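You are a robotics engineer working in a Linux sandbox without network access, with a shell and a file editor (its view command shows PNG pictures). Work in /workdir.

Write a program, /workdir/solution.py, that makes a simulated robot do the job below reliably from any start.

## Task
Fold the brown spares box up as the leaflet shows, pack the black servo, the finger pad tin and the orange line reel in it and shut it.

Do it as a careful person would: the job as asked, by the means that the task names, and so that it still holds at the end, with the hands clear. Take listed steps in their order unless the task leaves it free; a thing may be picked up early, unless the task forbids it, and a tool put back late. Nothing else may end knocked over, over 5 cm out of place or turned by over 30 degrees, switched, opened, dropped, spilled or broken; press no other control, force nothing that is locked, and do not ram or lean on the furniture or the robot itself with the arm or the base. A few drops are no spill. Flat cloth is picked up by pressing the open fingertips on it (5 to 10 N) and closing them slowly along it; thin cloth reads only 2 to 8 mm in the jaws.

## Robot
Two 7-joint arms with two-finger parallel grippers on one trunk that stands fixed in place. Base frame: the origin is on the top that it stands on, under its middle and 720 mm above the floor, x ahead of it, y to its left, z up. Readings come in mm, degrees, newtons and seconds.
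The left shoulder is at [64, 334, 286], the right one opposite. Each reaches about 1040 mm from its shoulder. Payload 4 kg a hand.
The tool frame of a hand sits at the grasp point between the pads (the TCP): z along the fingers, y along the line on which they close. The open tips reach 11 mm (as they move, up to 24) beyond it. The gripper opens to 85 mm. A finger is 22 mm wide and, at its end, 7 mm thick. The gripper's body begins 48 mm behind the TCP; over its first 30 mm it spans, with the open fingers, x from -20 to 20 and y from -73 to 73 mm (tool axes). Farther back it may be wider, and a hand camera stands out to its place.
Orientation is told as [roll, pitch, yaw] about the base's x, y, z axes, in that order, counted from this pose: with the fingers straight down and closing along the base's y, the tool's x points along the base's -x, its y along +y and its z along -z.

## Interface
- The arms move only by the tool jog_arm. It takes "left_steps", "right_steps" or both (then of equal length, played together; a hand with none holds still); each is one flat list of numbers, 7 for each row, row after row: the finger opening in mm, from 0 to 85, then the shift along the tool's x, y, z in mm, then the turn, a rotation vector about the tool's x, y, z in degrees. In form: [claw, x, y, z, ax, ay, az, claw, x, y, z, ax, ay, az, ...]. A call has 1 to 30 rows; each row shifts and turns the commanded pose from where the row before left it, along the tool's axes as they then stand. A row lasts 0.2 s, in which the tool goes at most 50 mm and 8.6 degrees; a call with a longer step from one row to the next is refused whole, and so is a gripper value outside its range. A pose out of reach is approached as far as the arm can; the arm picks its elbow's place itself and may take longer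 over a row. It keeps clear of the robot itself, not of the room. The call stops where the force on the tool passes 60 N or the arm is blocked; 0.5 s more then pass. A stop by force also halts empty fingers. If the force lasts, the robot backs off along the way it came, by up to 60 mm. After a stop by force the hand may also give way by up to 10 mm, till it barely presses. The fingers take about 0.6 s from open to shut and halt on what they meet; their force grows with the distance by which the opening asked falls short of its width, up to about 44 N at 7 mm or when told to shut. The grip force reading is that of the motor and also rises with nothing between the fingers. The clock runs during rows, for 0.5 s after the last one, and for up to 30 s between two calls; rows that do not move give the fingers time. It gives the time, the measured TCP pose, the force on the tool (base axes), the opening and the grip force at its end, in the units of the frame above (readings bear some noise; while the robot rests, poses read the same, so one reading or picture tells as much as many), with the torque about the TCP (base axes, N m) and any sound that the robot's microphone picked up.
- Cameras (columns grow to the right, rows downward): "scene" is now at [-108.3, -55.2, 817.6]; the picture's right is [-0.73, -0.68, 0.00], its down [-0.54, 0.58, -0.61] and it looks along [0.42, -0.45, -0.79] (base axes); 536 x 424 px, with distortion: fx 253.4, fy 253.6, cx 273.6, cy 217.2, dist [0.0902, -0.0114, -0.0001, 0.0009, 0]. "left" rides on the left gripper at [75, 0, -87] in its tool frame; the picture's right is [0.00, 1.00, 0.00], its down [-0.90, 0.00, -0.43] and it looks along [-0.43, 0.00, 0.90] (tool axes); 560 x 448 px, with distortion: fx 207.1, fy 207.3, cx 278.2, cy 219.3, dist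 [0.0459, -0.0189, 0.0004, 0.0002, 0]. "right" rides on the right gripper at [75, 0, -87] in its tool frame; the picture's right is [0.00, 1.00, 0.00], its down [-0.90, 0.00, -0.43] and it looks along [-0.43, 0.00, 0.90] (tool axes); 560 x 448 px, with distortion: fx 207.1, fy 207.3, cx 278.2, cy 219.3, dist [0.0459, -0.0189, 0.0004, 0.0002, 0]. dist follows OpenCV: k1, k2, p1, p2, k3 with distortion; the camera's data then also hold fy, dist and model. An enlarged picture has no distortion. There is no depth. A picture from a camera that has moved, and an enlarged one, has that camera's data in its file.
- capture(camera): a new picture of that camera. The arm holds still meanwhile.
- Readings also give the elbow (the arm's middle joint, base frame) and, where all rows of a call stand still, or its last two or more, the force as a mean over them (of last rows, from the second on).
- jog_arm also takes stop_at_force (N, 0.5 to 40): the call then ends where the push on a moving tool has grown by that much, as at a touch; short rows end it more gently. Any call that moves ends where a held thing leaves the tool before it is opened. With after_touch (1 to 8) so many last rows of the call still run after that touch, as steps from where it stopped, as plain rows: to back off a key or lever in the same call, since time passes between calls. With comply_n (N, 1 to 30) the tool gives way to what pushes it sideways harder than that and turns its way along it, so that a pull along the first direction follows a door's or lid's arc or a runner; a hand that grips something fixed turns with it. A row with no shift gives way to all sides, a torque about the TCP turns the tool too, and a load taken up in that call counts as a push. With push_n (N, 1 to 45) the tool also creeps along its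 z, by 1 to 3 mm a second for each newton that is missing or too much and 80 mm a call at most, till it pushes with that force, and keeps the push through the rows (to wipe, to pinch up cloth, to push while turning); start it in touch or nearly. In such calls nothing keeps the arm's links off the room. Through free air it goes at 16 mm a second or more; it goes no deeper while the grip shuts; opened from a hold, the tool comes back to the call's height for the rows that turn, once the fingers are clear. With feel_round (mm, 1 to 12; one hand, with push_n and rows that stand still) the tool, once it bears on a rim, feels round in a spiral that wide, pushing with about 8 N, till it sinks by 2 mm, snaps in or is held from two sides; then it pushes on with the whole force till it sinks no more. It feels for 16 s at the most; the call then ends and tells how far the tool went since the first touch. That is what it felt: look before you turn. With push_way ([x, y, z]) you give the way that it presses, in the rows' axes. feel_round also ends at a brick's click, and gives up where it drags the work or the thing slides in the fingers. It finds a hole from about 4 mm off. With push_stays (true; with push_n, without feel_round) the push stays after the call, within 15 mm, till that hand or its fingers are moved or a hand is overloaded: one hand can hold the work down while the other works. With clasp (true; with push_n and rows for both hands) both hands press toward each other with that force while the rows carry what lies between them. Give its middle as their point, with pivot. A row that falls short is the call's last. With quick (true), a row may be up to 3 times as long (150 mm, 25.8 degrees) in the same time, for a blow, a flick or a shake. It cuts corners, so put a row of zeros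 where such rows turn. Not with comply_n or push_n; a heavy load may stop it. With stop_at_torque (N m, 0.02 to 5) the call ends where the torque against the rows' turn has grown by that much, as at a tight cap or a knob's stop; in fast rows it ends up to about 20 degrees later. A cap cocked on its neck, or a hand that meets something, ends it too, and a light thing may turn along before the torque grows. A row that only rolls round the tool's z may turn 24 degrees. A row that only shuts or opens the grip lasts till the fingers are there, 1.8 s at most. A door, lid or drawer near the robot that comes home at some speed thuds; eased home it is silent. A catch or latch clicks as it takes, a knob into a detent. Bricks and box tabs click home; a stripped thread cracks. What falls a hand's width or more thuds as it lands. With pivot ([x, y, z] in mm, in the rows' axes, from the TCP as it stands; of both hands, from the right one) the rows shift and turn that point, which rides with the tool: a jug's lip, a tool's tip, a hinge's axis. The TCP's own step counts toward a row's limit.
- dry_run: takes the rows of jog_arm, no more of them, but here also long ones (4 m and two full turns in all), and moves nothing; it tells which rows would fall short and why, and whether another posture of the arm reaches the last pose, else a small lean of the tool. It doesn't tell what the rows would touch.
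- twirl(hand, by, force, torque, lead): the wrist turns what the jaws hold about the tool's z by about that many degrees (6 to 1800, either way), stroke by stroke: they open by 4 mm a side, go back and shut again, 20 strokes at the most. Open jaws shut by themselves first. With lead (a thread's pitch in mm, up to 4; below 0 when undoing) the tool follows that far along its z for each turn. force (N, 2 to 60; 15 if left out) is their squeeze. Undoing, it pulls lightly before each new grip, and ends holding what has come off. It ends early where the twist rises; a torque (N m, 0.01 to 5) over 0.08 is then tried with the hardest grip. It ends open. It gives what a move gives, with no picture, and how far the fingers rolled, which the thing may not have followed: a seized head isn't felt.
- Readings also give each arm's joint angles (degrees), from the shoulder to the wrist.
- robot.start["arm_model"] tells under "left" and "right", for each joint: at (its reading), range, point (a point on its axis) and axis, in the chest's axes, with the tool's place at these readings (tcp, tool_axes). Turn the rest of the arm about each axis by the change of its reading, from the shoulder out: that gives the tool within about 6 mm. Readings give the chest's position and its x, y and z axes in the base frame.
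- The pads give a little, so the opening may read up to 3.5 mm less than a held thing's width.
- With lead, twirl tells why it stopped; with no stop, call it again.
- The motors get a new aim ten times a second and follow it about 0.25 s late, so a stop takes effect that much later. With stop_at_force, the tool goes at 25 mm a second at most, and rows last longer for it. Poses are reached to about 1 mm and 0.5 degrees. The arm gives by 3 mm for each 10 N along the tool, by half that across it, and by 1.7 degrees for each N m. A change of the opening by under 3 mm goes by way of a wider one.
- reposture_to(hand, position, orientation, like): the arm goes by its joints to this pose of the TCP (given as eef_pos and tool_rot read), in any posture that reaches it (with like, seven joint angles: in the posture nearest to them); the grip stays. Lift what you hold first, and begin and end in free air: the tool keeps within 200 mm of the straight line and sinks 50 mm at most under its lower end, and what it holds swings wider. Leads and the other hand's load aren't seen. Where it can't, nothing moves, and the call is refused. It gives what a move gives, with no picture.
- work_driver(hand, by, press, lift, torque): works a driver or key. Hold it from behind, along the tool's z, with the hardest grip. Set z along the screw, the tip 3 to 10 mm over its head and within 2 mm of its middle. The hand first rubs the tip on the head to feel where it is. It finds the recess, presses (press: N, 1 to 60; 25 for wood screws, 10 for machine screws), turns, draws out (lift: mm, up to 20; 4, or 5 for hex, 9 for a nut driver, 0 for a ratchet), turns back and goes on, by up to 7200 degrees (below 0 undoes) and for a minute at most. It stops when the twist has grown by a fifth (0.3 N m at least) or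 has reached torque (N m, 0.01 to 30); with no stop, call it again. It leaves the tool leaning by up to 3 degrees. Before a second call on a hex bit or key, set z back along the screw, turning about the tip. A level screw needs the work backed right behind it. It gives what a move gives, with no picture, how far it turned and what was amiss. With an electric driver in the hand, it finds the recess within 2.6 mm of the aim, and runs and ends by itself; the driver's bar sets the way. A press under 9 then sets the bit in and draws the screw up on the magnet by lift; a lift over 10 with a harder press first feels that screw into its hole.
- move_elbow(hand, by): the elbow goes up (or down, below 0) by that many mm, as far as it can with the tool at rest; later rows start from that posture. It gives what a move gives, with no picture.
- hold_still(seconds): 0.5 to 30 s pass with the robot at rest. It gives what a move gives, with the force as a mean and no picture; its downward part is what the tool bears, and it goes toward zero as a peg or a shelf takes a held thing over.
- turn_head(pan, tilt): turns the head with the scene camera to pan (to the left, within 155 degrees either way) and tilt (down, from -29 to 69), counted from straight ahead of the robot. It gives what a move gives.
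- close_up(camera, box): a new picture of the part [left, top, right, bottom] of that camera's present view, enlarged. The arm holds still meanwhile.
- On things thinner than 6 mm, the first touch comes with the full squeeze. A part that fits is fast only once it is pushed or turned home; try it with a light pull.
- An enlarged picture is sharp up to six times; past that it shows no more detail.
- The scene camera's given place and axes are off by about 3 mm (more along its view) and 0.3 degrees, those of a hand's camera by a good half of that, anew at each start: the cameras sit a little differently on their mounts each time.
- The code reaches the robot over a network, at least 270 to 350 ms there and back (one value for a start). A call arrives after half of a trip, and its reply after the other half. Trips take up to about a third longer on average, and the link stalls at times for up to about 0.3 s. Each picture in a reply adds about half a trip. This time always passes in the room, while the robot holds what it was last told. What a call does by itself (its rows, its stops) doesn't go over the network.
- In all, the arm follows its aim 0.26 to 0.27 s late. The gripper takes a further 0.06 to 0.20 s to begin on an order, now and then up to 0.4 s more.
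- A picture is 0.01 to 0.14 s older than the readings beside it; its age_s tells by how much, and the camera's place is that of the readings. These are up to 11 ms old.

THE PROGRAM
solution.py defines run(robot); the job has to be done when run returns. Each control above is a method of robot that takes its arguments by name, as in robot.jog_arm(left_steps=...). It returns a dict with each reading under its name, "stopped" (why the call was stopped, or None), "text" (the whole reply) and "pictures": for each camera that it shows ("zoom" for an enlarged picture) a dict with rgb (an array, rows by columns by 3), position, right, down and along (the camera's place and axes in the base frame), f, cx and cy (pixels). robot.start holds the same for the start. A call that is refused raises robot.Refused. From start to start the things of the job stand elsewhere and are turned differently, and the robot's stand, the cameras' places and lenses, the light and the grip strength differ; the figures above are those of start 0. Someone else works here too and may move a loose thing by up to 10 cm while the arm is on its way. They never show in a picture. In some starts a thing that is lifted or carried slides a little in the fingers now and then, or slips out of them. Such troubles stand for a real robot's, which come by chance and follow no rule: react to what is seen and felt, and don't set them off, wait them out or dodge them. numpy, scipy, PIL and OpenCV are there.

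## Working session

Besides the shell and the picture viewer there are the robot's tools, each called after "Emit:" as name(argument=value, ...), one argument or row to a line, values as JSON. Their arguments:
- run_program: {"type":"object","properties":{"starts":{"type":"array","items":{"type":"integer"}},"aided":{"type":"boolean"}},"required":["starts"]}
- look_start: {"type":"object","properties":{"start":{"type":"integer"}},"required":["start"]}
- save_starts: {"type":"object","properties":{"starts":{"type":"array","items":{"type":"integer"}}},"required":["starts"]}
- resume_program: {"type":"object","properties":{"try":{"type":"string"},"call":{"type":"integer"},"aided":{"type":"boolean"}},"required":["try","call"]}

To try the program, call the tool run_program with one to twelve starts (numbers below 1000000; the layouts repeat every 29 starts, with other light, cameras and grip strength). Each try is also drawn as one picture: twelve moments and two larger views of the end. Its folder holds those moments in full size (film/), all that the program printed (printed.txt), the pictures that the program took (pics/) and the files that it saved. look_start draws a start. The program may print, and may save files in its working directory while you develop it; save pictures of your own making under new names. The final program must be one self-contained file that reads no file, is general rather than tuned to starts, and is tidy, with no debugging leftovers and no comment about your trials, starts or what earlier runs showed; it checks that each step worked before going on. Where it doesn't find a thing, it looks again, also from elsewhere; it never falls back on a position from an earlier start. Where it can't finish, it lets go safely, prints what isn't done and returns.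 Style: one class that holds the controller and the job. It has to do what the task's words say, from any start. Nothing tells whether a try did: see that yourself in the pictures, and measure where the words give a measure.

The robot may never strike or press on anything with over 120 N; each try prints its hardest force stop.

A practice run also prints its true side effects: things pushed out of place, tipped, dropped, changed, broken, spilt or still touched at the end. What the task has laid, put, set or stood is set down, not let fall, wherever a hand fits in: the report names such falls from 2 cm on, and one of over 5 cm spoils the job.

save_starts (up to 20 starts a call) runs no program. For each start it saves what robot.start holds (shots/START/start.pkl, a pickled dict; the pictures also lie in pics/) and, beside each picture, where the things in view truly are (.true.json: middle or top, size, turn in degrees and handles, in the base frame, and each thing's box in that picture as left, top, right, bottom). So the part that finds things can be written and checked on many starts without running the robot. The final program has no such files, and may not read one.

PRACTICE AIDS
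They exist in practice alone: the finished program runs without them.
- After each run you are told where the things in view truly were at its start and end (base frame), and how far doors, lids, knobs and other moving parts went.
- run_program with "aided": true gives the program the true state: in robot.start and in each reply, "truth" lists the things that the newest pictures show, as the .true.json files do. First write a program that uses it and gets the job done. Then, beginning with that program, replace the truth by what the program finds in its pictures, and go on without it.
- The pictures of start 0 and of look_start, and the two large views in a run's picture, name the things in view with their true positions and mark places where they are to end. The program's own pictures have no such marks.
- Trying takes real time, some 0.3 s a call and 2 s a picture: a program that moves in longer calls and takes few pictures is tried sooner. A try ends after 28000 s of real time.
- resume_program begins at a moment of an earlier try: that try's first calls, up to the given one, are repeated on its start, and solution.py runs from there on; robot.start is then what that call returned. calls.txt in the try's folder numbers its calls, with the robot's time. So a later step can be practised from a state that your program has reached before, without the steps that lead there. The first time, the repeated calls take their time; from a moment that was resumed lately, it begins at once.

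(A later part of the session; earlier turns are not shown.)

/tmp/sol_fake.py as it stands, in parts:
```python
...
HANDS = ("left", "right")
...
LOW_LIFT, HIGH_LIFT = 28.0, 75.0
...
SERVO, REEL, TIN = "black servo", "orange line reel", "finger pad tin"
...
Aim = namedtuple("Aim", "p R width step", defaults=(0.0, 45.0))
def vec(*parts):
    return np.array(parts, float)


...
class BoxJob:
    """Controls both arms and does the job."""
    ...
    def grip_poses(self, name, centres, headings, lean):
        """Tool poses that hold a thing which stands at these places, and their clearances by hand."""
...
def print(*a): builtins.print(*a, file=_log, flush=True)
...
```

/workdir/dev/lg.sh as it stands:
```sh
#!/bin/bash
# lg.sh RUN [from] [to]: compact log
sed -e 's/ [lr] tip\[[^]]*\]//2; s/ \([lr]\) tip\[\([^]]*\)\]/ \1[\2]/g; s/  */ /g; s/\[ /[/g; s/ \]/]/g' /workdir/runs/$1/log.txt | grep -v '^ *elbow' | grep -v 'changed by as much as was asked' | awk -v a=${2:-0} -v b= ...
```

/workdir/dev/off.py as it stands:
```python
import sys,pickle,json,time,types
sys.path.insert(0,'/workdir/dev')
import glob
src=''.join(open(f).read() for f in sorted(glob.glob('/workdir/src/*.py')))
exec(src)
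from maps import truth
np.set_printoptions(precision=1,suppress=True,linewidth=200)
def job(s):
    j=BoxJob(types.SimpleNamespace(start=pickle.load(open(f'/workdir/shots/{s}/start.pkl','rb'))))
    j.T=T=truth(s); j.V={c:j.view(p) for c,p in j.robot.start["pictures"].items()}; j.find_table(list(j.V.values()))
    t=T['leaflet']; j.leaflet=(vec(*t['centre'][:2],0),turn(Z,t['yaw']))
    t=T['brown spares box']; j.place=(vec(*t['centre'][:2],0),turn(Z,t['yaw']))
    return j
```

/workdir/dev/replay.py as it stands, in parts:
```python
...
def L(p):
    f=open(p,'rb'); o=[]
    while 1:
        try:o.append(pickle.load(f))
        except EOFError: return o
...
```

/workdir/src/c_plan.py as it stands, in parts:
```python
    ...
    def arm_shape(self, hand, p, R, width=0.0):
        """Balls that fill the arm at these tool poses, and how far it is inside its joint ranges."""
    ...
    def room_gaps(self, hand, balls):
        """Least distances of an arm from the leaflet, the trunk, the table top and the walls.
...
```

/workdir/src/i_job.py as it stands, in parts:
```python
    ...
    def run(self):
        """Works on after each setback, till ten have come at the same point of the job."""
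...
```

```bash
cd /workdir; dev/lg.sh 075_start83 165 262
```

```text
165 406 box [274.6 194.8 -72.7] moved 6.1 err [-0.8 4.8] 0.3 
171 417 box [272.6 132.7 -38.5] moved 2.6 err [-0.6 7.] 0.1 
178 432 box [266.1 126.2 -38.2] moved 9.3 err [-1. -2.2] 0.8 LS96/85
178 432 STEP FW 0 right at [-5. -222.] -90 [-12, -1] hold [-0. 83.] -45 [-1, 8]
179 436 . down: r[1.6 -220.9 0.4] e[1 -1 1] F[-1 -1 7] e[3 0 12] F[0 0 34] | 
180 438 . push: r[-0.2 -208.1 0.7] e[2 -4 0] F[-1 -7 1] e[4 4 14] F[1 8 39] | 
181 439 . push: r[-0. -208. 0.7] e[2 -7 0] F[-3 -16 2] e[4 4 14] F[1 7 38] | 
182 443 . pried: r[0.8 -199.2 29.2] e[3 -7 0] F[-1 -15 2] e[4 4 14] F[1 7 39] | IW16 WT17 
183 449 . lifted: r[0.8 -160.2 61.8] e[1 0 0] F[-1 0 0] e[4 3 13] F[0 7 37] | IW1 WT2 
184 455 . upright: r[6.3 -148.4 46.8] e[7 2 13] F[12 2 38] e[3 8 13] F[0 17 35] | IW98 WT0 | box [3. 8.] 1.2 
185 460 . rolled: r[1.3 -65.2 65.7] e[1 1 0] F[0 0 1] e[3 5 13] F[0 10 37] | IW59 WT4 | box [2. 6.] 0.2 
186 464 . opened: r[1.4 -97.3 42.3] e[1 0 1] F[0 0 0] w64.7/0.1 e[3 4 13] F[-1 9 37] | IW57 | box [3. 5.] 0.2 
189 469 . astride: r[0.5 -84.8 5.] e[0 0 0] F[1 -1 0] w32.2/0.1 | | box [2. 4.] 0.2 
192 473 . pinched 0.2: r[-0.6 -89.1 5.1] e[-1 0 -1] F[0 1 0] | IW55 | box [2. 4.] 0.2 
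193 474 . rocked 0.2: r[-0.2 -90.6 6.5] e[0 0 0] F[-1 1 0] | | box [2. 4.] 0.2 
194 476 . rocked 0.2: r[-0. -90.4 5.9] e[0 0 0] F[1 0 -1] | | box [2. 4.] 0.2 
195 477 . let go: r[-0.6 -89.4 8.3] e[-1 1 0] F[1 0 -1] w44.9/0.1 | | box [2. 4.] 0.2 
199 486 . top: r[3.7 -92.4 40.8] e[1 2 0] F[-1 0 -1] | IW53 | box [2. 4.] 0.2 
202 488 box [265.6 130.7 -37.8] moved 4.7 err [-4.7 -0.8] -0.8 LS99/85 WT42/4 IW8/51
211 509 box [267.1 131.2 -37.9] moved 1.6 err [-4. 0.4] -0.4 LS98/85 WT42/4 IW8/50
211 509 . done front wall: | IW50 | box [4. -0.] 0.4 
 in fold
211 509 . setback: the front wall did not stay folded: | | box [4. -0.] 0.4 
215 520 box [271.1 128.2 -37.9] moved 5.0 err [1. 0.5] -0.4 WT39/4 IW6/50
215 PLAN [161, 68, 12]FW [194, 28, -23]RLW,LLW,LF,BW [40, 175, -91]lid cpu 269
215 520 SLIDE left 10 at [91.5 -45. 50.2] z [0. 0. -1.]
219 558 box [276.1 125.2 -38.5] moved 6.1 err [5.9 1.1] -1.5 FW12/0 WT40/4 IW9/50
225 572 box [168.5 72. 11.1] moved 8.7 err [6.6 0.1] -0.9 WT41/4 IW8/50
229 582 box [160.5 71. 13.3] moved 10.5 err [1.9 0.8] 1.3 LS94/85 FW7/0 WT42/4 IW10/50
229 582 STEP FW 20 right at [-8. -222.] -90 [18, -1] hold [-13. 79.] 0 [4, -3]
231 594 . upright: r[-15.5 -114. 57.2] e[-1 0 2] F[0 -1 0] e[1 -3 12] F[1 0 44] | IW39 WT1 
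232 596 . rolled: r[-15.7 -68.6 65.8] e[-1 0 2] F[0 0 1] e[1 -3 12] F[2 0 44] | 
233 601 . opened: r[-16.4 -99.6 46.1] e[-1 0 2] F[0 0 0] w64.7/0.0 e[1 -3 12] F[1 -1 44] | 
236 606 . astride: r[-16.5 -86.9 7.9] e[-1 0 1] F[-1 0 0] w32.9/0.0 | 
239 610 . pinched 0.0: r[-15.4 -91.6 8.8] e[0 0 1] F[0 1 0] | 
240 611 . rocked 0.0: r[-15.8 -92.3 9.] e[-1 1 1] F[0 0 0] | 
241 612 . rocked 0.0: r[-16.4 -92.8 9.8] e[-1 0 1] F[0 0 0] | 
242 613 . let go: r[-16. -92.9 11.9] e[-1 0 1] F[0 0 1] w44.9/0.0 | 
246 622 . top: r[-18.5 -94.7 45.3] e[-1 0 1] F[0 0 1] | 
249 624 box [161. 73. 12.5] moved 3.3 err [1.3 1.7] 0.5 WT35/1 IW4/39
256 641 box [161. 73. 12.5] moved 0.0 err [1.3 1.7] 0.3 WT34/1 IW4/39
256 641 . done front wall: | 
 in fold
256 641 . setback: the front wall did not stay folded: | 
260 655 box [162. 71.5 12.2] moved 2.0 err [1.6 0.] 0.0 WT38/1 IW6/39
260 PLAN [162, 71, 12]FW [210, 50, -21]RLW,LLW,LF,BW [40, 175, -91]lid cpu 324
```

```bash
cd /workdir; cat src/g_place.py src/g_drag.py
```

```text
    # ------------------------------------------------------------------ choosing where to work

    def step_for(self, name, done):
        """The ways to do a step, with all the card standing that may stand by then."""
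        key = name, bool(done)
        if key not in self.steps:
            stage = next(k for k, names in enumerate(STAGES) if name in names)
            angles = self.angles_after([other for names in STAGES[:stage + 1] for other in names if other != name and done])
            build = {"front wall": self.front_step, "back wall": self.back_step, "lid": self.lid_step}
            self.steps[key] = build[name](angles) if name in build else (self.ear_step if "ear" in name else self.flap_step)(name, angles)
        return self.steps[key]

    @staticmethod
    def angles_after(done):
        """The angles at which the panels stand after these steps."""
        angles = {}
        for name in done:
            angles.update(FOLDED[name])
        return angles

    @staticmethod
    def next_steps(done):
        """The steps of which any may come next."""
        return next(([name for name in names if name not in done] for names in STAGES if set(names) - set(done)), [])

    def score_at(self, name, q, done):
        """How well a step can be done at a slide place; below zero it cannot."""
        key = (name, bool(done), *q.round(1))
        if key not in self.scores:
            before, after = (self.rim(self.angles_after(steps), 60) for steps in (done, done + [name] * (name != "lid")))
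            rising = after[:, 2] > 5
            free = self.blank_gap(q, np.r_[before[rising] + 20 * Z, after[rising]]) > 8
            self.scores[key] = self.rate_step(self.step_for(name, done), self.from_slide(q), 0.0)[0] if free else -99.0
        return self.scores[key]

    def steps_at(self, q, done, enough):
        """The steps that can be done in a row at a slide place, and the least of their scores."""
        names, least = [], 35.0
        while True:
            name = next((n for n in self.next_steps(done + names) if self.score_at(n, q, done + names) >= enough), None)
            if name is None:
                return names, least
            least = min(least, self.score_at(name, q, done + names))
            names.append(name)

    def candidates(self, now, done):
        """Slide places near both arms where the blank is clear of the room, the nearer ones likelier first.

        While all is flat the blank can only be shifted, not turned.
        """
        rng = np.random.default_rng(4)
        q = rng.uniform((40, -620, -180), (620, 480, 180), (40000 if done else 4000, 3))
        q[:, 2] = q[:, 2] if done else now[2]
        q = q[np.maximum(*(np.linalg.norm(q[:, :2] - s[:2], axis=1) for s in self.shoulder.values())) < 880]
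        luck, rim = rng.uniform(.4, 1, len(q)), self.rim(self.angles_after(done), 60)
        for part in (rim[::13], rim[::4], rim):
            free = self.blank_gap(q, part) > 20
            q, luck = q[free], luck[free]
        return q[np.argsort(self.travel(now, q) * luck)]

    @staticmethod
    def travel(a, b):
        """How far the blank's ends go between two slide places."""
        return np.hypot(np.linalg.norm((b - a)[..., :2], axis=-1), 3 * wrap((b - a)[..., 2]))

    def good_places(self, now, done, waiting):
        """Tries slide places from a list till enough are rated, and varies the best; gives them with their steps, the best first."""
        found, rng, rim = [], np.random.default_rng(5), self.rim(self.angles_after(done), 60)

        def consider(q):
            for enough in (8.0, 1.0):
                names, least = self.steps_at(q, done, enough)
                if names:
                    travel = self.travel(now, q)
                    worth = 12 * len(names) + min(least, 20) - 40 * (least < 8) + min(self.blank_gap(q, rim), 40) / 5
                    found.append((worth - travel / 30 - 10 * (travel > 0), q, names))
                    found.sort(key=lambda entry: -entry[0])
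                    return

        begun = len(self.scores)
        for q in waiting:
            consider(q)
            if found and len(self.scores) - begun > (450 if found[0][0] > 10 else 1200):
                break
        for _ in range(40 if found else 0):
            q = found[rng.integers(min(3, len(found)))][1] + rng.normal(size=3) * (18, 18, 6 * bool(done))
            if self.blank_gap(q, rim) > 20:
                consider(q)
        return [entry[1:] for entry in found[:8] + found[8::6]]

    def places(self, now, done):
        """Up to three choices, far apart, of where to do the next steps: the slide path to that place, and those steps."""
        offered = []

        def is_new(q):
            return len(offered) < 3 and all(self.travel(q, other) > 250 for other in offered)

        waiting = filter(is_new, [now, *self.candidates(now, done)])
        for _ in range(3):
            for q, names in self.good_places(now, done, waiting):
                if is_new(q):
                    path, lack = self.slide_path(now, q, done)
                    if lack < 8 and self.can_slide(path, done):
                        offered.append(q)
                        yield path, names

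    def plan_work(self, now, done, effort):
        """The slide paths and the steps at the end of each, for all that is left to do; None if there is no way."""
        if not self.next_steps(done):
            return []
        for path, names in self.places(now, done):
            rest = self.plan_work(path[-1], done + names, effort)
            if rest is not None:
                return [(path, names)] + rest
            if len(self.scores) > effort:
                break
        return None

    # ------------------------------------------------------------------ sliding the blank

    @staticmethod
    def as_slide(place):
        """A place of the box as x and y of the middle of the blank, and its turn."""
        origin, axes = place
        return vec(*(origin + 85 * axes[:, 1])[:2], heading_of(axes))

    @staticmethod
    def from_slide(q):
        axes = turn(Z, q[..., 2].ravel()).reshape(*q.shape[:-1], 3, 3)
        return q * (1, 1, 0) - 85 * axes[..., 1], axes

    def rim(self, angles, spacing=30):
        """Points along the edges of all panels, in the box frame."""
        points = []
        for name, (R, t) in self.panel_frames(angles).items():
            outline = np.array([(x, y, CARD / 2) for x, y in PANELS[name][3]])
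            for a, b in zip(outline, np.roll(outline, 1, 0)):
                points += list(np.linspace(a, b, int(np.linalg.norm(b - a) / spacing) + 1, endpoint=False) @ R.T + t)
        return np.array(points)

    def blank_gap(self, q, rim):
        """Least distance of the blank, at these slide places, from the leaflet, the table's edges and the trunk."""
        origin, axes = self.from_slide(q)
        points = origin[..., None, :] + rim @ np.swapaxes(axes, -1, -2)
        trunk = np.where(rim[:, 2] > 5, self.trunk_gap(points) + 8, 99)
        edges = (self.table_gaps(points) + (0, 0, 0, 80)).min(-1)
        return np.minimum.reduce([self.leaflet_gap(points), edges, trunk]).min(-1)

    def slide_path(self, start, goal, done):
        """Slide places that lead the blank to its goal, clear of the room, and how much clearance they lack."""
        rim, t, rng = self.rim(self.angles_after(done), 45), np.linspace(0, 1, 25), np.random.default_rng(3)
        goal = vec(*goal[:2], start[2] + wrap(goal[2] - start[2]))
        ends = self.blank_gap(np.array([start, goal]), rim)
        rise = np.linalg.norm((goal - start) * (1, 1, 3)) / 8
        need = np.minimum.reduce([ends[0] - 2 + rise * t, ends[1] - 2 + rise * (1 - t), 0 * t + 25])
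        bumps = np.stack([np.interp(t, (0, .25, .75, 1), weights) for weights in ((0, 1, 0, 0), (0, 0, 1, 0))], 1)
        line, bend = start + t[:, None] * (goal - start), np.zeros((1, 2, 3))
        for spread in (1, .5, .25, 0):
            q = line + bumps @ bend
            lack = np.maximum(need - self.blank_gap(q, rim), 0).max(1)
            k = np.argmin(lack + np.linalg.norm(np.diff(q, axis=1) * (1, 1, 3), axis=2).sum(1) / 25)
            if lack[k] < 1:
                break
            noise = rng.normal(size=(60, 1, 3)) + .6 * rng.normal(size=(60, 2, 3))
            noise[0] = 0
            bend = bend[k] + spread * noise * (45, 45, 10 * bool(done))
        return q[k], lack[k]

    def spaced(self, path):
        """A slide path in even, short stretches."""
        length = np.r_[0, np.cumsum(self.travel(path[:-1], path[1:]))]
        marks = np.linspace(0, length[-1], int(length[-1] / 24) + 2)
        return np.stack([np.interp(marks, length, column) for column in path.T], 1)

    def handles(self, done):
        """Tool poses, in the box frame, that pinch a wall which stands up after these steps."""
        poses = []
        for name in ("right side", "left side"):
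            if name in done:
                point, out = vec(*PANELS[name][1], 26), vec(*PANELS[name][2], 0)
                along = np.cross(Z, out)
                for station, flip, lean in itertools.product((-45, 0, 45), (90, -90), np.linspace(-42, 42, 7)):
                    R = self.tool_turn(np.degrees(np.arctan2(out[1], out[0])) + flip, lean * along[:2])
                    poses.append((point + (station - .5 * lean) * along - TIP[2] * R[:, 2], R, (lean / 20) ** 2))
        p, R, cost = map(np.array, zip(*poses))
        free = self.card_gap(self.hand_balls(p, R, 36), self.angles_after(done), ("right side", "left side")) > 0
        return p[free], R[free], cost[free]

    def slide_poses(self, hand, path, done):
        """Ways for a hand to take the blank along a path: by a wall, or by a fingertip while all is flat."""
        origin, axes = self.from_slide(path)
        if done:
            p, R, cost = self.handles(done)
            return origin + np.einsum("kij,nj->nki", axes, p), axes @ R[:, None], cost
        spots = [(x, y, CARD) for x in (-50, 0, 50) for y in (-60, 0, 60, 190, 270)]
        ways = list(itertools.product(spots, (-90, 0, 90), (-40, -20, 0, 20, 40), (-25, 0, 25)))
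        spot, style = np.array([way[0] for way in ways]), np.array([way[1:] for way in ways], float)
        at = origin + np.einsum("kij,nj->nki", axes, spot)
        span = at - self.shoulder[hand]
        bearing = np.degrees(np.arctan2(span[..., 1], span[..., 0]))
        R = turn(Z, bearing.ravel()).reshape(*bearing.shape, 3, 3) @ self.tool_turn(style[:, 0], style[:, 1:])[:, None]
        return at + self.tip_offset(R), R, (np.hypot(*style[:, 1:].T) / 12) ** 2 + np.abs(spot[:, 1] - 40) / 30

    def plan_slide(self, path, done, least):
        """The hand and its poses that take the blank farthest along a path in one go, with at least that clearance."""
        best = (0, None, None, None)
        for hand in HANDS:
            p, R, cost = self.slide_poses(hand, path, done)
            margin, alive = np.full(len(p), 30.0), np.arange(len(p))
            for k in range(len(path)):
                balls, ease = self.arm_shape(hand, p[alive, k][:, None] + np.outer((0, 60), Z), R[alive, k][:, None], 30)
                margin[alive] = np.minimum(margin[alive], np.minimum(ease, self.room_gap(hand, balls)).min(1))
                alive = alive[margin[alive] > least]
                if not len(alive):
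                    break
                i = alive[np.argmax((margin - cost)[alive])]
                worth = 40 * k + margin[i] - cost[i] - np.linalg.norm(p[i, 0] - self.aim[hand].p) / 60
                if k and (best[1] is None or worth > best[0]):
                    best = (worth, hand, p[i, :k + 1], R[i, :k + 1])
        return best[1:]

    def can_slide(self, path, done):
        """Whether the hands, taking turns, get the blank to the end of a path."""
        path = self.spaced(path)
        for _ in range(5):
            if self.travel(path[0], path[-1]) < 9:
                return True
            hand, p, _ = self.plan_slide(path, done, 9)
            if hand is None:
                break
            path = path[len(p) - 1:]
        return False

    def slide(self, hand, p, R):
        """Takes hold of the blank and slides it through these poses; tells whether it was still there to take."""
        width, before = 36.0 if self.done else 0.0, self.place
        above, way = Aim(p[0] + 60 * Z, R[0], width), [Aim(*pose) for pose in zip(p, R)]
        goals = {hand: above}
        if min(self.arms_apart(hand, aim, self.aim[OTHER[hand]]) for aim in way) < 50 or self.aim[OTHER[hand]].p[2] < 150:
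            goals[OTHER[hand]] = self.aside(OTHER[hand], above, *way)
        self.bring(goals)
        self.find_box([hand])
        shift = self.place[0] + self.place[1] @ ((p[0] - before[0]) @ before[1]) - p[0]
        if np.linalg.norm(shift) > 15:
            return False
        way = [aim._replace(p=aim.p + shift * (1 - k / len(way)), step=20) for k, aim in enumerate(way)]
        if self.done:
            self.must_move({hand: [way[0]._replace(p=way[0].p + 50 * Z, width=width)] + [way[0]._replace(width=w) for w in (width, 16, 8)]})
            self.pinch(hand)
            self.must_move({hand: way[1:]})
            self.pinch(hand, width)
        else:
            self.must_move({hand: self.press(hand, way[0], 10)})
            down = self.aim[hand].p - way[0].p
            self.must_move({hand: [aim._replace(p=aim.p + down, step=14) for aim in way[1:]]})
        self.lift_off(hand)
        return True

    def slide_to(self, goal, names, later):
        """Slides the blank to a slide place, in as many goes as it takes till these steps can be done there."""
        for _ in range(10):
            now = self.as_slide(self.place)
            goal = vec(*goal[:2], goal[2] if self.done else now[2])
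            near = self.travel(now, goal) < 9
            if near or self.travel(now, goal) < 60 and self.steps_at(now, self.done, 6.0)[0][:len(names)] == names:
                self.clear_way([now[None]], later)
                return
            path = self.spaced(self.slide_path(now, goal, self.done)[0])
            self.clear_way([path], later)
            hand, p, R = self.plan_slide(path, self.done, 3)
            if hand is None:
                break
            if self.slide(hand, p, R):
                self.relocate(path[len(p) - 1])
                self.find_box([hand])
        raise Setback("the blank could not be slid to where both hands reach it")
```

```bash
cd /workdir; for d in runs/075_start* runs/073_start*; do n=$(grep -m1 "STEP FW" $d/log.txt | cut -d' ' -f1); [ -z "$n" ] && continue; echo "${d:5} $(grep -m1 'STEP FW' $d/log.txt | cut -d' ' -f5- | sed 's/  */ /g' | cut -c1-45)"; dev/lg.sh ${d:5} $n $((n+9)) | grep -E "pried|lifted|upright" | sed -E 's/^[0-9]+ [0-9]+ \. //; s/ e\[[^]]*\] F\[[^]]*\] \|/ |/; s/\| box.*//' | tr '\n' ';' | cut -c1-260; echo; done
```

```text
075_start58 23 right at [ -12. -222.] -90 [6, -1] hold [-
pried: r[-14.6 -201.8 30.3] e[1 -9 9] F[0 -13 5] | WT16 IW21 ;lifted: r[-15. -165.8 61.5] e[0 -2 1] F[-2 -3 0] | WT42 FW19 ;upright: r[-14.7 -158.1 33.9] e[0 -4 2] F[0 -7 1] | WT52 IW18 ;

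075_start60 28 right at [ 0. -222.] 90 [0, -1] hold [15. 
pried: r[0. -203.3 29.5] e[0 -11 5] F[0 -15 4] | IW19 WT17 ;lifted: r[0.6 -165.6 60.9] e[1 -2 0] F[-1 -3 0] | FW17 WT47 ;upright: r[0.7 -158.8 35.5] e[0 -5 3] F[-1 -7 3] | IW17 WT58 ;

075_start63 23 right at [ -12. -222.] 90 [6, -1] hold [-1
pried: r[-15.9 -202.5 29.6] e[-1 -10 5] F[-2 -15 5] | WT16 IW20 ;lifted: r[-15.8 -165.8 61.7] e[-1 -2 1] F[0 -3 1] | FW18 WT44 ;upright: r[-14.8 -159. 34.6] e[0 -5 3] F[-1 -7 2] | WT55 IW17 ;

075_start66 29 right at [ -3. -222.] -90 [-6, -1] hold [-
pried: r[-0.2 -201.6 28.1] e[-1 -13 4] F[-2 -15 5] | IW18 WT16 ;lifted: r[0. -164.6 60.1] e[0 -3 -1] F[1 -3 0] | FW14 WT50 ;upright: r[-0.1 -156.5 33.3] e[0 -5 1] F[0 -6 1] | FW11 IW16 WT68 ;

075_start67 28 right at [ -12. -222.] -90 [6, -1] hold [ 
pried: r[-15.2 -200.5 31.1] e[0 -9 6] F[-3 -14 7] | WT17 IW22 ;lifted: r[-14.3 -164.4 62.8] e[1 -2 2] F[0 -4 0] | FW22 WT37 ;upright: r[-14.1 -157.1 35.6] e[1 -4 3] F[2 -5 2] | WT48 IW19 ;

075_start70 10 right at [ -5. -222.] -90 [-12, -1] hold [
pried: r[-1.4 -200.5 29.1] e[-2 -10 8] F[0 -15 5] | IW19 WT16 ;lifted: r[-1.2 -163.8 60.8] e[-1 -2 0] F[1 -3 0] | WT47 FW16 ;upright: r[-0.4 -155.9 34.5] e[-1 -4 3] F[0 -6 2] | IW16 WT58 ;

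075_start71 31 right at [ 0. -222.] -90 [0, -1] hold [13.
pried: r[-0. -202.2 29.3] e[0 -12 5] F[-1 -15 6] | WT16 IW19 ;lifted: r[1. -164. 60.6] e[1 -2 0] F[0 -2 1] | FW16 WT48 ;upright: r[0.6 -158.2 33.7] e[1 -5 2] F[-1 -7 1] | WT58 ;

075_start78 30 right at [ 3. -222.] -90 [6, -1] hold [13.
pried: r[0.5 -202.4 28.8] e[2 -11 3] F[-1 -16 6] | WT15 IW20 ;lifted: r[-0.1 -164.9 60.7] e[0 -2 -1] F[0 -3 0] | FW13 WT50 IW22 ;upright: r[1.2 -157.5 33.2] e[1 -4 1] F[-1 -6 2] | WT66 IW19 ;

075_start79 23 right at [ -15. -222.] 90 [0, -1] hold [-1
pried: r[-14.4 -200.7 28.1] e[0 -13 5] F[-1 -16 6] | WT16 IW18 ;lifted: r[-14. -164.5 60.5] e[1 -4 0] F[-1 -3 0] | FW16 WT47 ;upright: r[-13.6 -156.6 32.9] e[1 -6 1] F[1 -7 2] | FW14 WT61 IW16 ;

075_start81 30 right at [ 3. -222.] -90 [6, -1] hold [13.
pried: r[0.5 -201.6 29.8] e[2 -8 3] F[0 -16 7] | IW21 WT16 ;lifted: r[0.2 -163.8 61.9] e[0 -1 0] F[2 -2 1] | WT44 FW19 ;upright: r[0.5 -156.6 34.4] e[1 -3 1] F[-1 -8 2] | IW19 WT58 ;

075_start83 0 right at [ -5. -222.] -90 [-12, -1] hold [-
pried: r[0.8 -199.2 29.2] e[3 -7 0] F[-1 -15 2] | IW16 WT17 ;lifted: r[0.8 -160.2 61.8] e[1 0 0] F[-1 0 0] | IW1 WT2 ;upright: r[6.3 -148.4 46.8] e[7 2 13] F[12 2 38] | IW98 WT0 ;

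075_start86 24 right at [ -12. -222.] -90 [6, -1] hold [-
pried: r[-15.1 -198.6 29.3] e[0 -10 8] F[0 -14 4] | IW18 WT18 ;lifted: r[-14.8 -162. 60.4] e[0 -2 0] F[0 -3 0] | WT46 FW17 ;upright: r[-15.1 -154.8 33.2] e[0 -4 2] F[0 -5 0] | IW14 WT58 ;

073_start1 32 right at [ 0. -222.] -90 [0, -1] hold [-1.
pried: r[-0.2 -199.3 29.7] e[0 -11 5] F[0 -15 6] | IW19 WT17 ;lifted: r[0.2 -163. 61.1] e[0 -3 1] F[1 -3 0] | WT44 FW18 ;upright: r[-0.3 -155.2 34.5] e[0 -5 3] F[-1 -7 2] | IW16 WT54 FW20 ;

073_start14 24 right at [ -12. -222.] -90 [6, -1] hold [-
pried: r[-14.3 -198.9 31.2] e[1 -8 9] F[0 -14 6] | WT16 IW22 ;lifted: r[-14.6 -162.9 61.] e[0 -1 1] F[0 -3 0] | FW19 WT42 ;upright: r[-13.3 -156.1 34.5] e[2 -4 3] F[0 -7 1] | FW21 WT51 IW18 ;

073_start15 16 right at [ -5. -222.] -90 [-12, -1] hold [
pried: r[-1.6 -200.9 31.] e[-2 -10 10] F[-1 -13 5] | IW20 WT17 ;lifted: r[-0.7 -165.1 62.6] e[-1 -2 2] F[0 -3 1] | WT41 FW21 ;upright: r[-0.9 -157.6 35.9] e[-1 -4 4] F[1 -7 2] | IW16 WT55 FW19 ;

073_start17 17 right at [ -15. -222.] 90 [0, -1] hold [-1
pried: r[-13.9 -201.4 28.4] e[1 -13 4] F[-1 -14 5] | IW18 WT17 ;lifted: r[-14.2 -164.8 60.5] e[1 -3 0] F[1 -3 1] | WT48 FW16 ;upright: r[-13.5 -157.5 32.9] e[1 -6 1] F[-3 -6 1] | IW15 WT58 ;

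073_start18 22 right at [ -5. -222.] -90 [-12, -1] hold [
pried: r[-0.1 -202.2 30.7] e[-1 -9 8] F[-1 -15 8] | IW22 WT15 ;lifted: r[0.3 -164.9 60.8] e[0 -1 0] F[0 -3 1] | WT45 FW17 ;upright: r[0.4 -158.5 35.5] e[0 -4 3] F[0 -7 2] | IW19 WT57 ;

073_start22 18 right at [ 7. -222.] -90 [18, -1] hold [-3
pried: r[0.8 -200.4 31.5] e[3 -6 3] F[0 -14 7] | WT16 IW22 ;lifted: r[0.7 -166. 63.5] e[1 -3 1] F[1 -3 2] | WT37 FW21 ;upright: r[0.4 -156. 35.4] e[1 -2 2] F[1 -7 2] | WT63 FW14 ;

073_start29 22 right at [ -12. -222.] -90 [6, -1] hold [-
pried: r[-14.3 -200.2 30.1] e[1 -9 8] F[0 -14 5] | WT17 IW19 ;lifted: r[-13.6 -164. 61.7] e[2 -2 1] F[0 -3 1] | WT44 FW19 ;upright: r[-13.3 -156.3 35.9] e[2 -4 4] F[0 -6 1] | WT54 IW16 ;

073_start3 24 right at [ -3. -222.] -90 [-6, -1] hold [-
pried: r[0.4 -198. 33.2] e[0 -9 8] F[0 -12 5] | IW20 WT20 ;lifted: r[-1.2 -161.8 64.3] e[-1 -1 3] F[1 -3 1] | WT34 FW28 ;upright: r[-1. -154.3 38.8] e[-1 -3 7] F[0 -7 2] | IW18 WT46 FW26 ;

073_start49 29 right at [ 0. -222.] 90 [0, -1] hold [15. 
pried: r[1.5 -201. 28.4] e[1 -11 -1] F[1 -15 5] | WT16 IW18 ;lifted: r[1.8 -163.7 62.3] e[2 -2 0] F[-1 -3 1] | FW16 WT47 ;upright: r[1.8 -155.5 33.7] e[1 -4 0] F[1 -6 2] | FW13 WT66 ;

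073_start53 13 right at [ -5. -222.] -90 [-12, -1] hold [
pried: r[1.5 -198.1 32.1] e[1 -7 10] F[0 -14 6] | IW23 WT16 ;lifted: r[1.7 -160.1 61.1] e[1 1 0] F[1 -3 0] | WT42 FW20 ;upright: r[1.5 -155.2 36.5] e[1 -4 4] F[1 -9 3] | IW19 WT51 ;

073_start54 24 right at [ 10. -222.] 90 [-12, -1] hold [1
pried: r[17.9 -200.4 29.1] e[4 -9 -1] F[1 -18 8] | IW21 WT14 ;lifted: r[17.1 -159.6 61.1] e[2 2 -1] F[-1 -3 1] | IW24 WT50 FW14 ;upright: r[17.8 -152.5 33.1] e[3 -1 -1] F[0 -7 1] | IW21 WT70 FW12 ;
```

```bash
cd /workdir; dev/lg.sh 075_start71 1 40 | head -30; cat > /tmp/d71.py <<'E'
import sys; sys.path.insert(0,'/workdir/dev')
from replay import *
def load(run,n):
    s=int(run.split('start')[1]); S=dict(L(f'/workdir/runs/{run}/states.pkl')); st=S[n]
    j=BoxJob(types.SimpleNamespace(start=pickle.load(open(f'/workdir/shots/{s%29}/start.pkl','rb'))))
    j.__dict__.update(st); j.aim={h:Aim(*x) for h,x in j.aim.items()}; j.carrying=j.carrying and (*j.carrying[:2],Aim(*j.carrying[2])); return j
if __name__=='__main__':
    j=load('075_start71',212); print(j.items,j.head,j.shoulder,j.table,j.barred)
    c,yaw=j.items[SERVO]; H=yaw+np.arange(0,360,90)
    for lean in (0,14,-14,28,-28,42,-42):
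        p,R,g=j.grip_poses(SERVO,np.tile(c,(4,1)),H,lean)
        for h in HANDS:
            sh,ease=j.arm_shape(h,p[:,None]+np.outer((0,HIGH_LIFT),Z),R[:,None],72)
            print(lean,h,g[h].round(),'ease',ease.min(1).round(),*[n+str(x.min(1).round()) for n,x in zip(('leaf','trunk','top','wall'),j.room_gaps(h,sh))])
E
python /tmp/d71.py
```

```text
3 4.7 survey [218. 219. -18.] [508. 187. 0.] {'BS': array([48., -222.]), 'FPT': array([152., -246.]), 'OLR': array([376., -130.])}
 leaflet error [-1. -3.] 1.1
3 PLAN [218, 219, -18]RS [247, -47, 23]LS,RFE,RBE,LBE [343, -133, 41]LFE,FW,RLW,LLW,LF,BW,lid cpu 27
8 42 box [220. 220. -18.2] moved 2.4 err [1.2 -0.5] 0.8 
8 42 STEP RS 17 left at [164. -5.] 0 [1, -12] hold [-79. -3.] 134 [-16, -6]
9 46 . down: l[160.8 1.6 0.5] e[1 1 2] F[0 1 5] e[-2 5 19] F[1 -2 32] | 
10 48 . push: l[150.1 0.7 0.5] e[9 -1 3] F[14 1 6] e[-11 8 23] F[-11 -2 38] | 
11 51 . pried: l[141.5 0.5 28.3] e[12 -1 4] F[18 2 6] e[-11 8 23] F[-10 -2 38] | RS34 
12 57 . upright: l[100.5 -0.5 35.1] e[3 -1 1] F[5 0 1] e[-8 8 23] F[-6 2 37] | RS93 
13 59 . over 151.2: l[70. 0.1 20.6] e[9 -2 11] F[14 4 27] e[-8 8 23] F[-6 2 37] | RBE-33 RS149 RFE-33 
14 61 . over 163.3: l[66.5 0. 13.7] e[6 -2 10] F[7 2 28] e[-8 8 23] F[-6 2 37] | RBE-79 RS161 RFE-79 
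17 64 box [221. 216.5 -18.4] moved 3.7 err [2.2 -0.6] 0.6 
17 64 . done right side: | RBE-38 RS85 RFE-38 
17 64 CARRY black servo [48. -222.] 52
 -> False
17 64 CARRY black servo [48. -222.] 65
 -> False
 in park < clear_way < slide_to
17 64 . setback: no free spot was found for the black servo: | 
21 69 box [221. 216.5 -18.4] moved 0.0 err [2.2 -0.6] 0.6 
21 PLAN [296, -118, 52]LS,RFE,LFE,RBE,LBE,FW,RLW,LLW [307, -130, 13]LF,BW,lid cpu 44
21 69 CARRY finger pad tin [152. -246.] 51
26 99 finger pad tin [147. -237.5 0.] 0 err [4. -0.5] 0 tilt 0
34 122 . set down: l[78.1 505.7 9.2] e[0 0 0] F[0 0 0] | 
37 125 finger pad tin [429. 590. 0.] 0 err [3. -1.] 0 tilt 0
37 125 CARRY orange line reel [376. -130.] 41
{'black servo': (array([  48., -222.,    0.]), 0.0), 'finger pad tin': (array([429., 590.,   0.]), np.float64(0.0)), 'orange line reel': (array([314., 619.,   0.]), np.float64(0.0))} [-106.   -14.7  800. ] {'left': array([ 59.9, 330.2, 285.8]), 'right': array([  59.9, -329.8,  285.8])} [[ -0.   -1.  506. ]
 [  1.    0.  659.6]
 [  0.    1.  838. ]
 [ -1.    0.   40. ]] []
0 left [-18. -14. -18. -43.] ease [ 74. -14.  76.  80.] leaf[338. 333. 345. 333.] trunk[-18.  -8. -18. -43.] top[34. 34. 34. 34.] wall[209. 219. 209. 183.]
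0 right [-139. -139. -139. -139.] ease [-139. -139. -139. -139.] leaf[338. 333. 345. 333.] trunk[-18.  -8. -18. -43.] top[34. 34. 34. 34.] wall[125. 125. 125. 125.]
14 left [-14. -55. -19. -16.] ease [ 54. -14.  56.  30.] leaf[346. 335. 342. 329.] trunk[-14. -55. -19. -16.] top[35. 35. 35. 35.] wall[209. 156. 209. 211.]
14 right [-111. -205. -125.  -67.] ease [-111. -205. -125.  -67.] leaf[346. 335. 342. 329.] trunk[-13. -55. -19. -16.] top[35. 35. 35. 35.] wall[134.  63. 133. 144.]
-14 left [-19. -13. -14. -62.] ease [ 76. -13.  77.  64.] leaf[313. 329. 346. 335.] trunk[-19.  19. -14. -62.] top[35. 35. 35. 35.] wall[209. 246. 209. 156.]
-14 right [-125.  -67. -111. -205.] ease [-125.  -67. -111. -205.] leaf[313. 329. 346. 335.] trunk[-19.  19. -13. -62.] top[35. 35. 35. 35.] wall[133. 144. 134.  63.]
28 left [-49. -85. -16. -78.] ease [ 39. -14.  40. -78.] leaf[347. 336. 320. 323.] trunk[-49. -85. -16.  15.] top[33. 33. 33. 33.] wall[209.  83. 209. 242.]
28 right [ -62. -257.  -81.  -15.] ease [ -62. -210.  -81.  -15.] leaf[347. 336. 320. 323.] trunk[ -9. -85. -16.  15.] top[33. 33. 33. 33.] wall[ 143. -257.  144.  164.]
-28 left [-16. -78. -49. -85.] ease [ 62. -78.  63.   3.] leaf[291. 323. 347. 336.] trunk[-16.  26. -49. -85.] top[33. 33. 33. 33.] wall[209. 271. 209.  83.]
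-28 right [ -81.    2.  -62. -257.] ease [ -81.    2.  -62. -210.] leaf[291. 323. 347. 336.] trunk[-16.  28.  -9. -85.] top[33. 33. 33. 33.] wall[ 144.  164.  143. -257.]
42 left [-58. -84. -15. -83.] ease [ 29. -57.  30. -83.] leaf[347. 336. 266. 315.] trunk[-58. -84. -15.  -3.] top[29. 29. 29. 29.] wall[209.  19. 209. 271.]
42 right [ -12. -294.  -26.  -15.] ease [ -12. -146.  -26.  -15.] leaf[347. 336. 266. 315.] trunk[ -4. -84. -15.  -3.] top[29. 29. 29. 29.] wall[ 148. -294.  144.  183.]
-42 left [-15. -83. -58. -84.] ease [ 52. -83.  54. -57.] leaf[266. 315. 347. 336.] trunk[-15.  -3. -58. -84.] top[23. 23. 23. 23.] wall[209. 271. 209.  19.]
-42 right [ -26.   -3.   -5. -294.] ease [ -26.   66.   -5. -146.] leaf[266. 315. 347. 336.] trunk[-15.  -3.  -4. -84.] top[23. 23. 23. 23.] wall[ 144.  183.  148. -294.]
```

View /workdir/runs/075_start71/film.png

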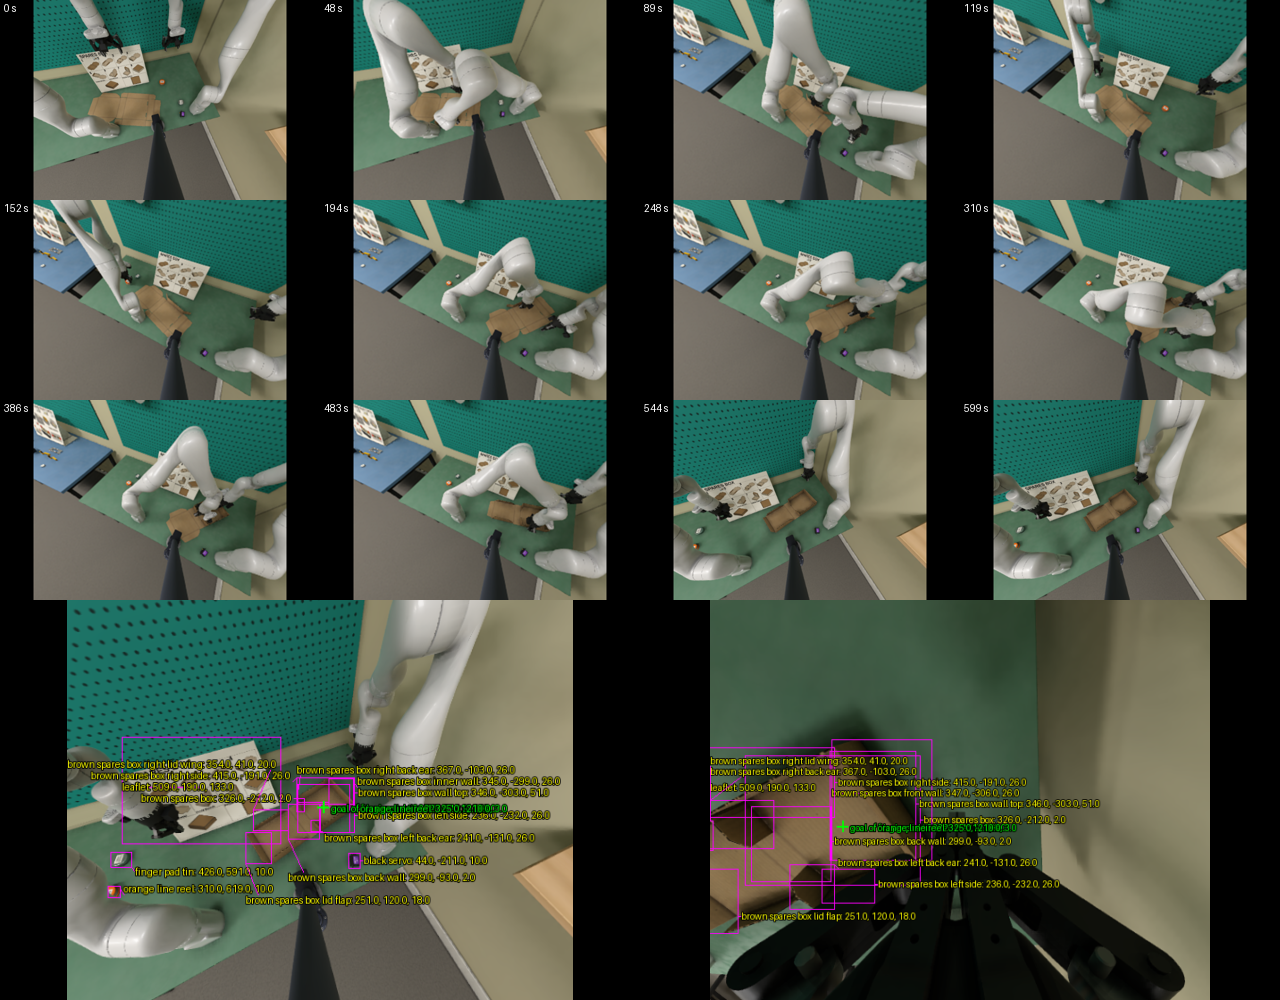

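```bash
cd /workdir; cat > /tmp/d71b.py <<'E'
import sys; sys.path.insert(0,'/tmp')
from d71 import *
j=load('075_start71',212)
for c,yaw in ((vec(44,-211,0),-23),(vec(48,-222,0),0),(vec(48,-222,0),-23),(vec(40,-235,0),-23)):
    for offs in ((0,),(-20,20)):
        H=(yaw+np.arange(0,360,90)[:,None]+np.array(offs)).ravel(); best=[]
        for lean in (0,7,-7,14,-14,21,-21,28,-28,35,-35,42,-42):
            p,R,g=j.grip_poses(SERVO,np.tile(c,(len(H),1)),H,lean)
            for h in HANDS: best.append((round(g[h].max()),h,lean,int(H[g[h].argmax()]-yaw)))
        print(c,yaw,offs,sorted(best)[::-1][:4])
E
python /tmp/d71b.py; grep -h -A6 "CARRY black servo" runs/06[56]_start13/log.txt runs/073_start13/log.txt | cut -c1-130 | head -30; dev/lg.sh 075_start67 150 215 | grep -v " box \["; dev/lg.sh 075_start67 362 430 | grep -v "^[0-9]* [0-9]* box"
```

```text
[  44. -211.    0.] -23 (0,) [(31, 'right', -35, 90), (23, 'right', -42, 90), (18, 'left', -14, 90), (14, 'left', 21, 270)]
[  44. -211.    0.] -23 (-20, 20) [(27, 'left', 28, 250), (27, 'left', -21, 70), (27, 'left', -28, 70), (26, 'left', 21, 250)]
[  48. -222.    0.] 0 (0,) [(8, 'right', -35, 90), (2, 'right', -28, 90), (-1, 'left', 21, 270), (-3, 'right', -42, 90)]
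[  48. -222.    0.] 0 (-20, 20) [(28, 'right', -35, 70), (23, 'right', -42, 70), (18, 'left', -14, 110), (14, 'left', -21, 70)]
[  48. -222.    0.] -23 (0,) [(26, 'right', -35, 90), (23, 'right', -42, 90), (18, 'left', -14, 90), (17, 'left', -21, 90)]
[  48. -222.    0.] -23 (-20, 20) [(18, 'right', -42, 70), (18, 'left', 28, 250), (18, 'left', -21, 70), (18, 'left', -28, 70)]
[  40. -235.    0.] -23 (0,) [(16, 'right', -42, 90), (16, 'left', -21, 90), (12, 'right', -35, 90), (10, 'left', -14, 90)]
[  40. -235.    0.] -23 (-20, 20) [(15, 'right', -35, 110), (4, 'right', -42, 70), (4, 'left', 35, 250), (4, 'left', 28, 250)]
3 5 CARRY black servo [  40. -210.] 71
  elbow right 84 -50.7 -17.8
7 38   black servo [  42. -214.    0.] -26 err [-2. -3.] -2 tilt 0
  elbow right 42 38.0 25.7
12 KEY left hand out of reach, approached as far as the arm can row 7 (row 7: the arm would meet the other arm; short by 16.0 mm a
12 53 CARRY black servo [  42. -214.] 80
14 57   black servo [  44. -212.    0.] -20 err [ 0. -1.] 4 tilt 0
22 STOP jog_arm stopped in row 12 (left hand): the force on the tool changed by as much as was asked; the commanded pose now l
22 75   . set down: l tip[ 152.5 -459.5    7.3] e[0 0 0] F[0 0 1] |  
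25 78   black servo [ 197.  -339.5    0. ] -60 err [ 0.  -1.5] 0 tilt 0
25 78 CARRY finger pad tin [ 140. -230.] 69
27 82   finger pad tin [ 144.5 -236.     0. ] 0 err [1.5 1. ] 0 tilt 0
--
91 229 CARRY black servo [ 197.  -339.5] 80
96 KEY left hand out of reach, approached as far as the arm can row 11 (row 11: the arm would meet the other arm; short by 20.0 mm
96 248 CARRY black servo [ 197.  -339.5] 80
98 KEY left hand out of reach, approached as far as the arm can row 1 (row 1: the arm would meet the other arm; short by 10.0 mm a
   in must_move < bring < bring < carry < carry < park < clear_way < slide_to
98 251   . setback: a move ended early (out of reach): |  
104 256   box [215.2  98.2 -27.4] moved 1.5 WIDE err [0.2 4. ] -0.4 
104 PLAN [192, 9, 24]LS,RFE,RBE [327, -128, 53]LFE,LBE,FW,RLW,LLW,LF,BW [328, -141, 18]lid cpu 67
104 256 CARRY black servo [ 197.  -339.5] 80
107 277   black servo [ 196. -339.    0.] 300 err [-1. -1.] 0 tilt 0
115 STOP jog_arm stopped in row 12 (left hand): the force on the tool changed by as much as was asked; the commanded pose now l
115 295   . set down: l tip[ 247.7 -385.6   10.9] e[0 0 0] F[0 0 0] |  | box [-0. -4.] 0.4  
118 298   black servo [ 223. -427.    0.] -30 err [ 0. -1.] 0 tilt 0
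118 298 CARRY orange line reel [ 368. -126.] 78
120 302   orange line reel [ 379.5 -134.5    0. ] 0 err [1.5 0.5] -0 tilt 0
--
317 754 CARRY black servo [ 223. -427.] 1
150 375 . nudged: r[-102.2 -72.7 30.1] e[-1 -1 0] F[-2 0 0] e[-2 -5 18] F[2 4 30] | LFE88 LS92 
154 379 . done left front ear: | LS85 
160 KEY right hand out of reach, approached as far as the arm can row 3 (row 3: the arm would meet the other arm; short by 3.0 mm and 7.0 degrees)
 in must_move < bring < bring < take_up < take_up < sweep_ear < fold
160 394 . setback: a move ended early (out of reach): | 
165 PLAN [333, -139, 51]LBE,FW,RLW,LLW,LF,BW [272, -97, 7]lid cpu 68
170 KEY right hand out of reach, approached as far as the arm can row 5 (row 5: the arm would meet the other arm; short by 3.0 mm and 8.0 degrees)
 in must_move < bring < bring < take_up < take_up < sweep_ear < fold
170 424 . setback: a move ended early (out of reach): | 
175 PLAN [336, -169, 40]LBE,FW,RLW,LLW,LF,BW,lid cpu 76
175 428 SLIDE right 3 at [91.5 -45. 50.2] z [0. 0. -1.]
190 KEY left hand out of reach, approached as far as the arm can row 9 (row 9: the arm would meet the other arm; short by 9.0 mm and 2.0 degrees)
 in must_move < bring < bring < take_up < take_up < sweep_ear < fold
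190 471 . setback: a move ended early (out of reach): | 
198 PLAN [337, -170, 40]LBE,FW,RLW,LLW,LF,BW,lid cpu 86
202 KEY left hand out of reach, approached as far as the arm can row 9 (row 9: the arm would meet the other arm; short by 32.0 mm and 1.0 degrees)
 in must_move < bring < bring < take_up < take_up < sweep_ear < fold
202 503 . setback: a move ended early (out of reach): | 
210 PLAN [306, -108, 47]LBE,FW,RLW,LLW,LF,BW [286, -85, 9]lid cpu 101
210 512 SLIDE right 4 at [91.5 -45. 50.2] z [0. 0. -1.]
363 886 . set down: l[33.1 -6.9 8.4] e[0 0 0] F[0 0 1] | 
366 889 orange line reel [393. -146.5 3.] 0 err [0. 0.5] 0 tilt 0
371 899 STEP BW 27 left at [81. 291.] -89 [-9, -8] hold [-36. -62.] 90 [11, -4]
374 KEY left hand out of reach, approached as far as the arm can row 17 (row 17: the arm would meet the other arm; short by 14.0 mm and 1.0 degrees)
 in must_move < crease_back < fold
374 912 . setback: a move ended early (out of reach): | LBE87 RLW99 lid9 
380 PLAN [264, -81, -1]BW,lid cpu 133
380 918 SLIDE right 8 at [91.5 -46.1 49.5] z [-0. -0.2 -1.]
 in bring < bring < take_up < take_up < crease_back < fold
392 955 . setback: no free way for the arms: | BW11 LBE85 RLW98 lid-4 LF57 
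396 PLAN [261, -21, 6]BW,lid cpu 145
396 958 SLIDE right 4 at [91.5 -1.1 49.5] z [0. -0.2 -1.]
 in bring < bring < take_up < take_up < crease_back < fold
406 984 . setback: no free way for the arms: | 
414 PLAN [269, 198, -2]BW,lid cpu 157
414 995 SLIDE right 11 at [-91.5 -1.1 49.5] z [-0. -0.2 -1.]
 in bring < bring < take_up < take_up < crease_back < fold
423 1024 . setback: no free way for the arms: | lid-3 
Not finished, as too many setbacks. Not folded: back wall, lid. Not packed: nothing.
END 1055.7 cpu 161 ['lid flap'] 
```

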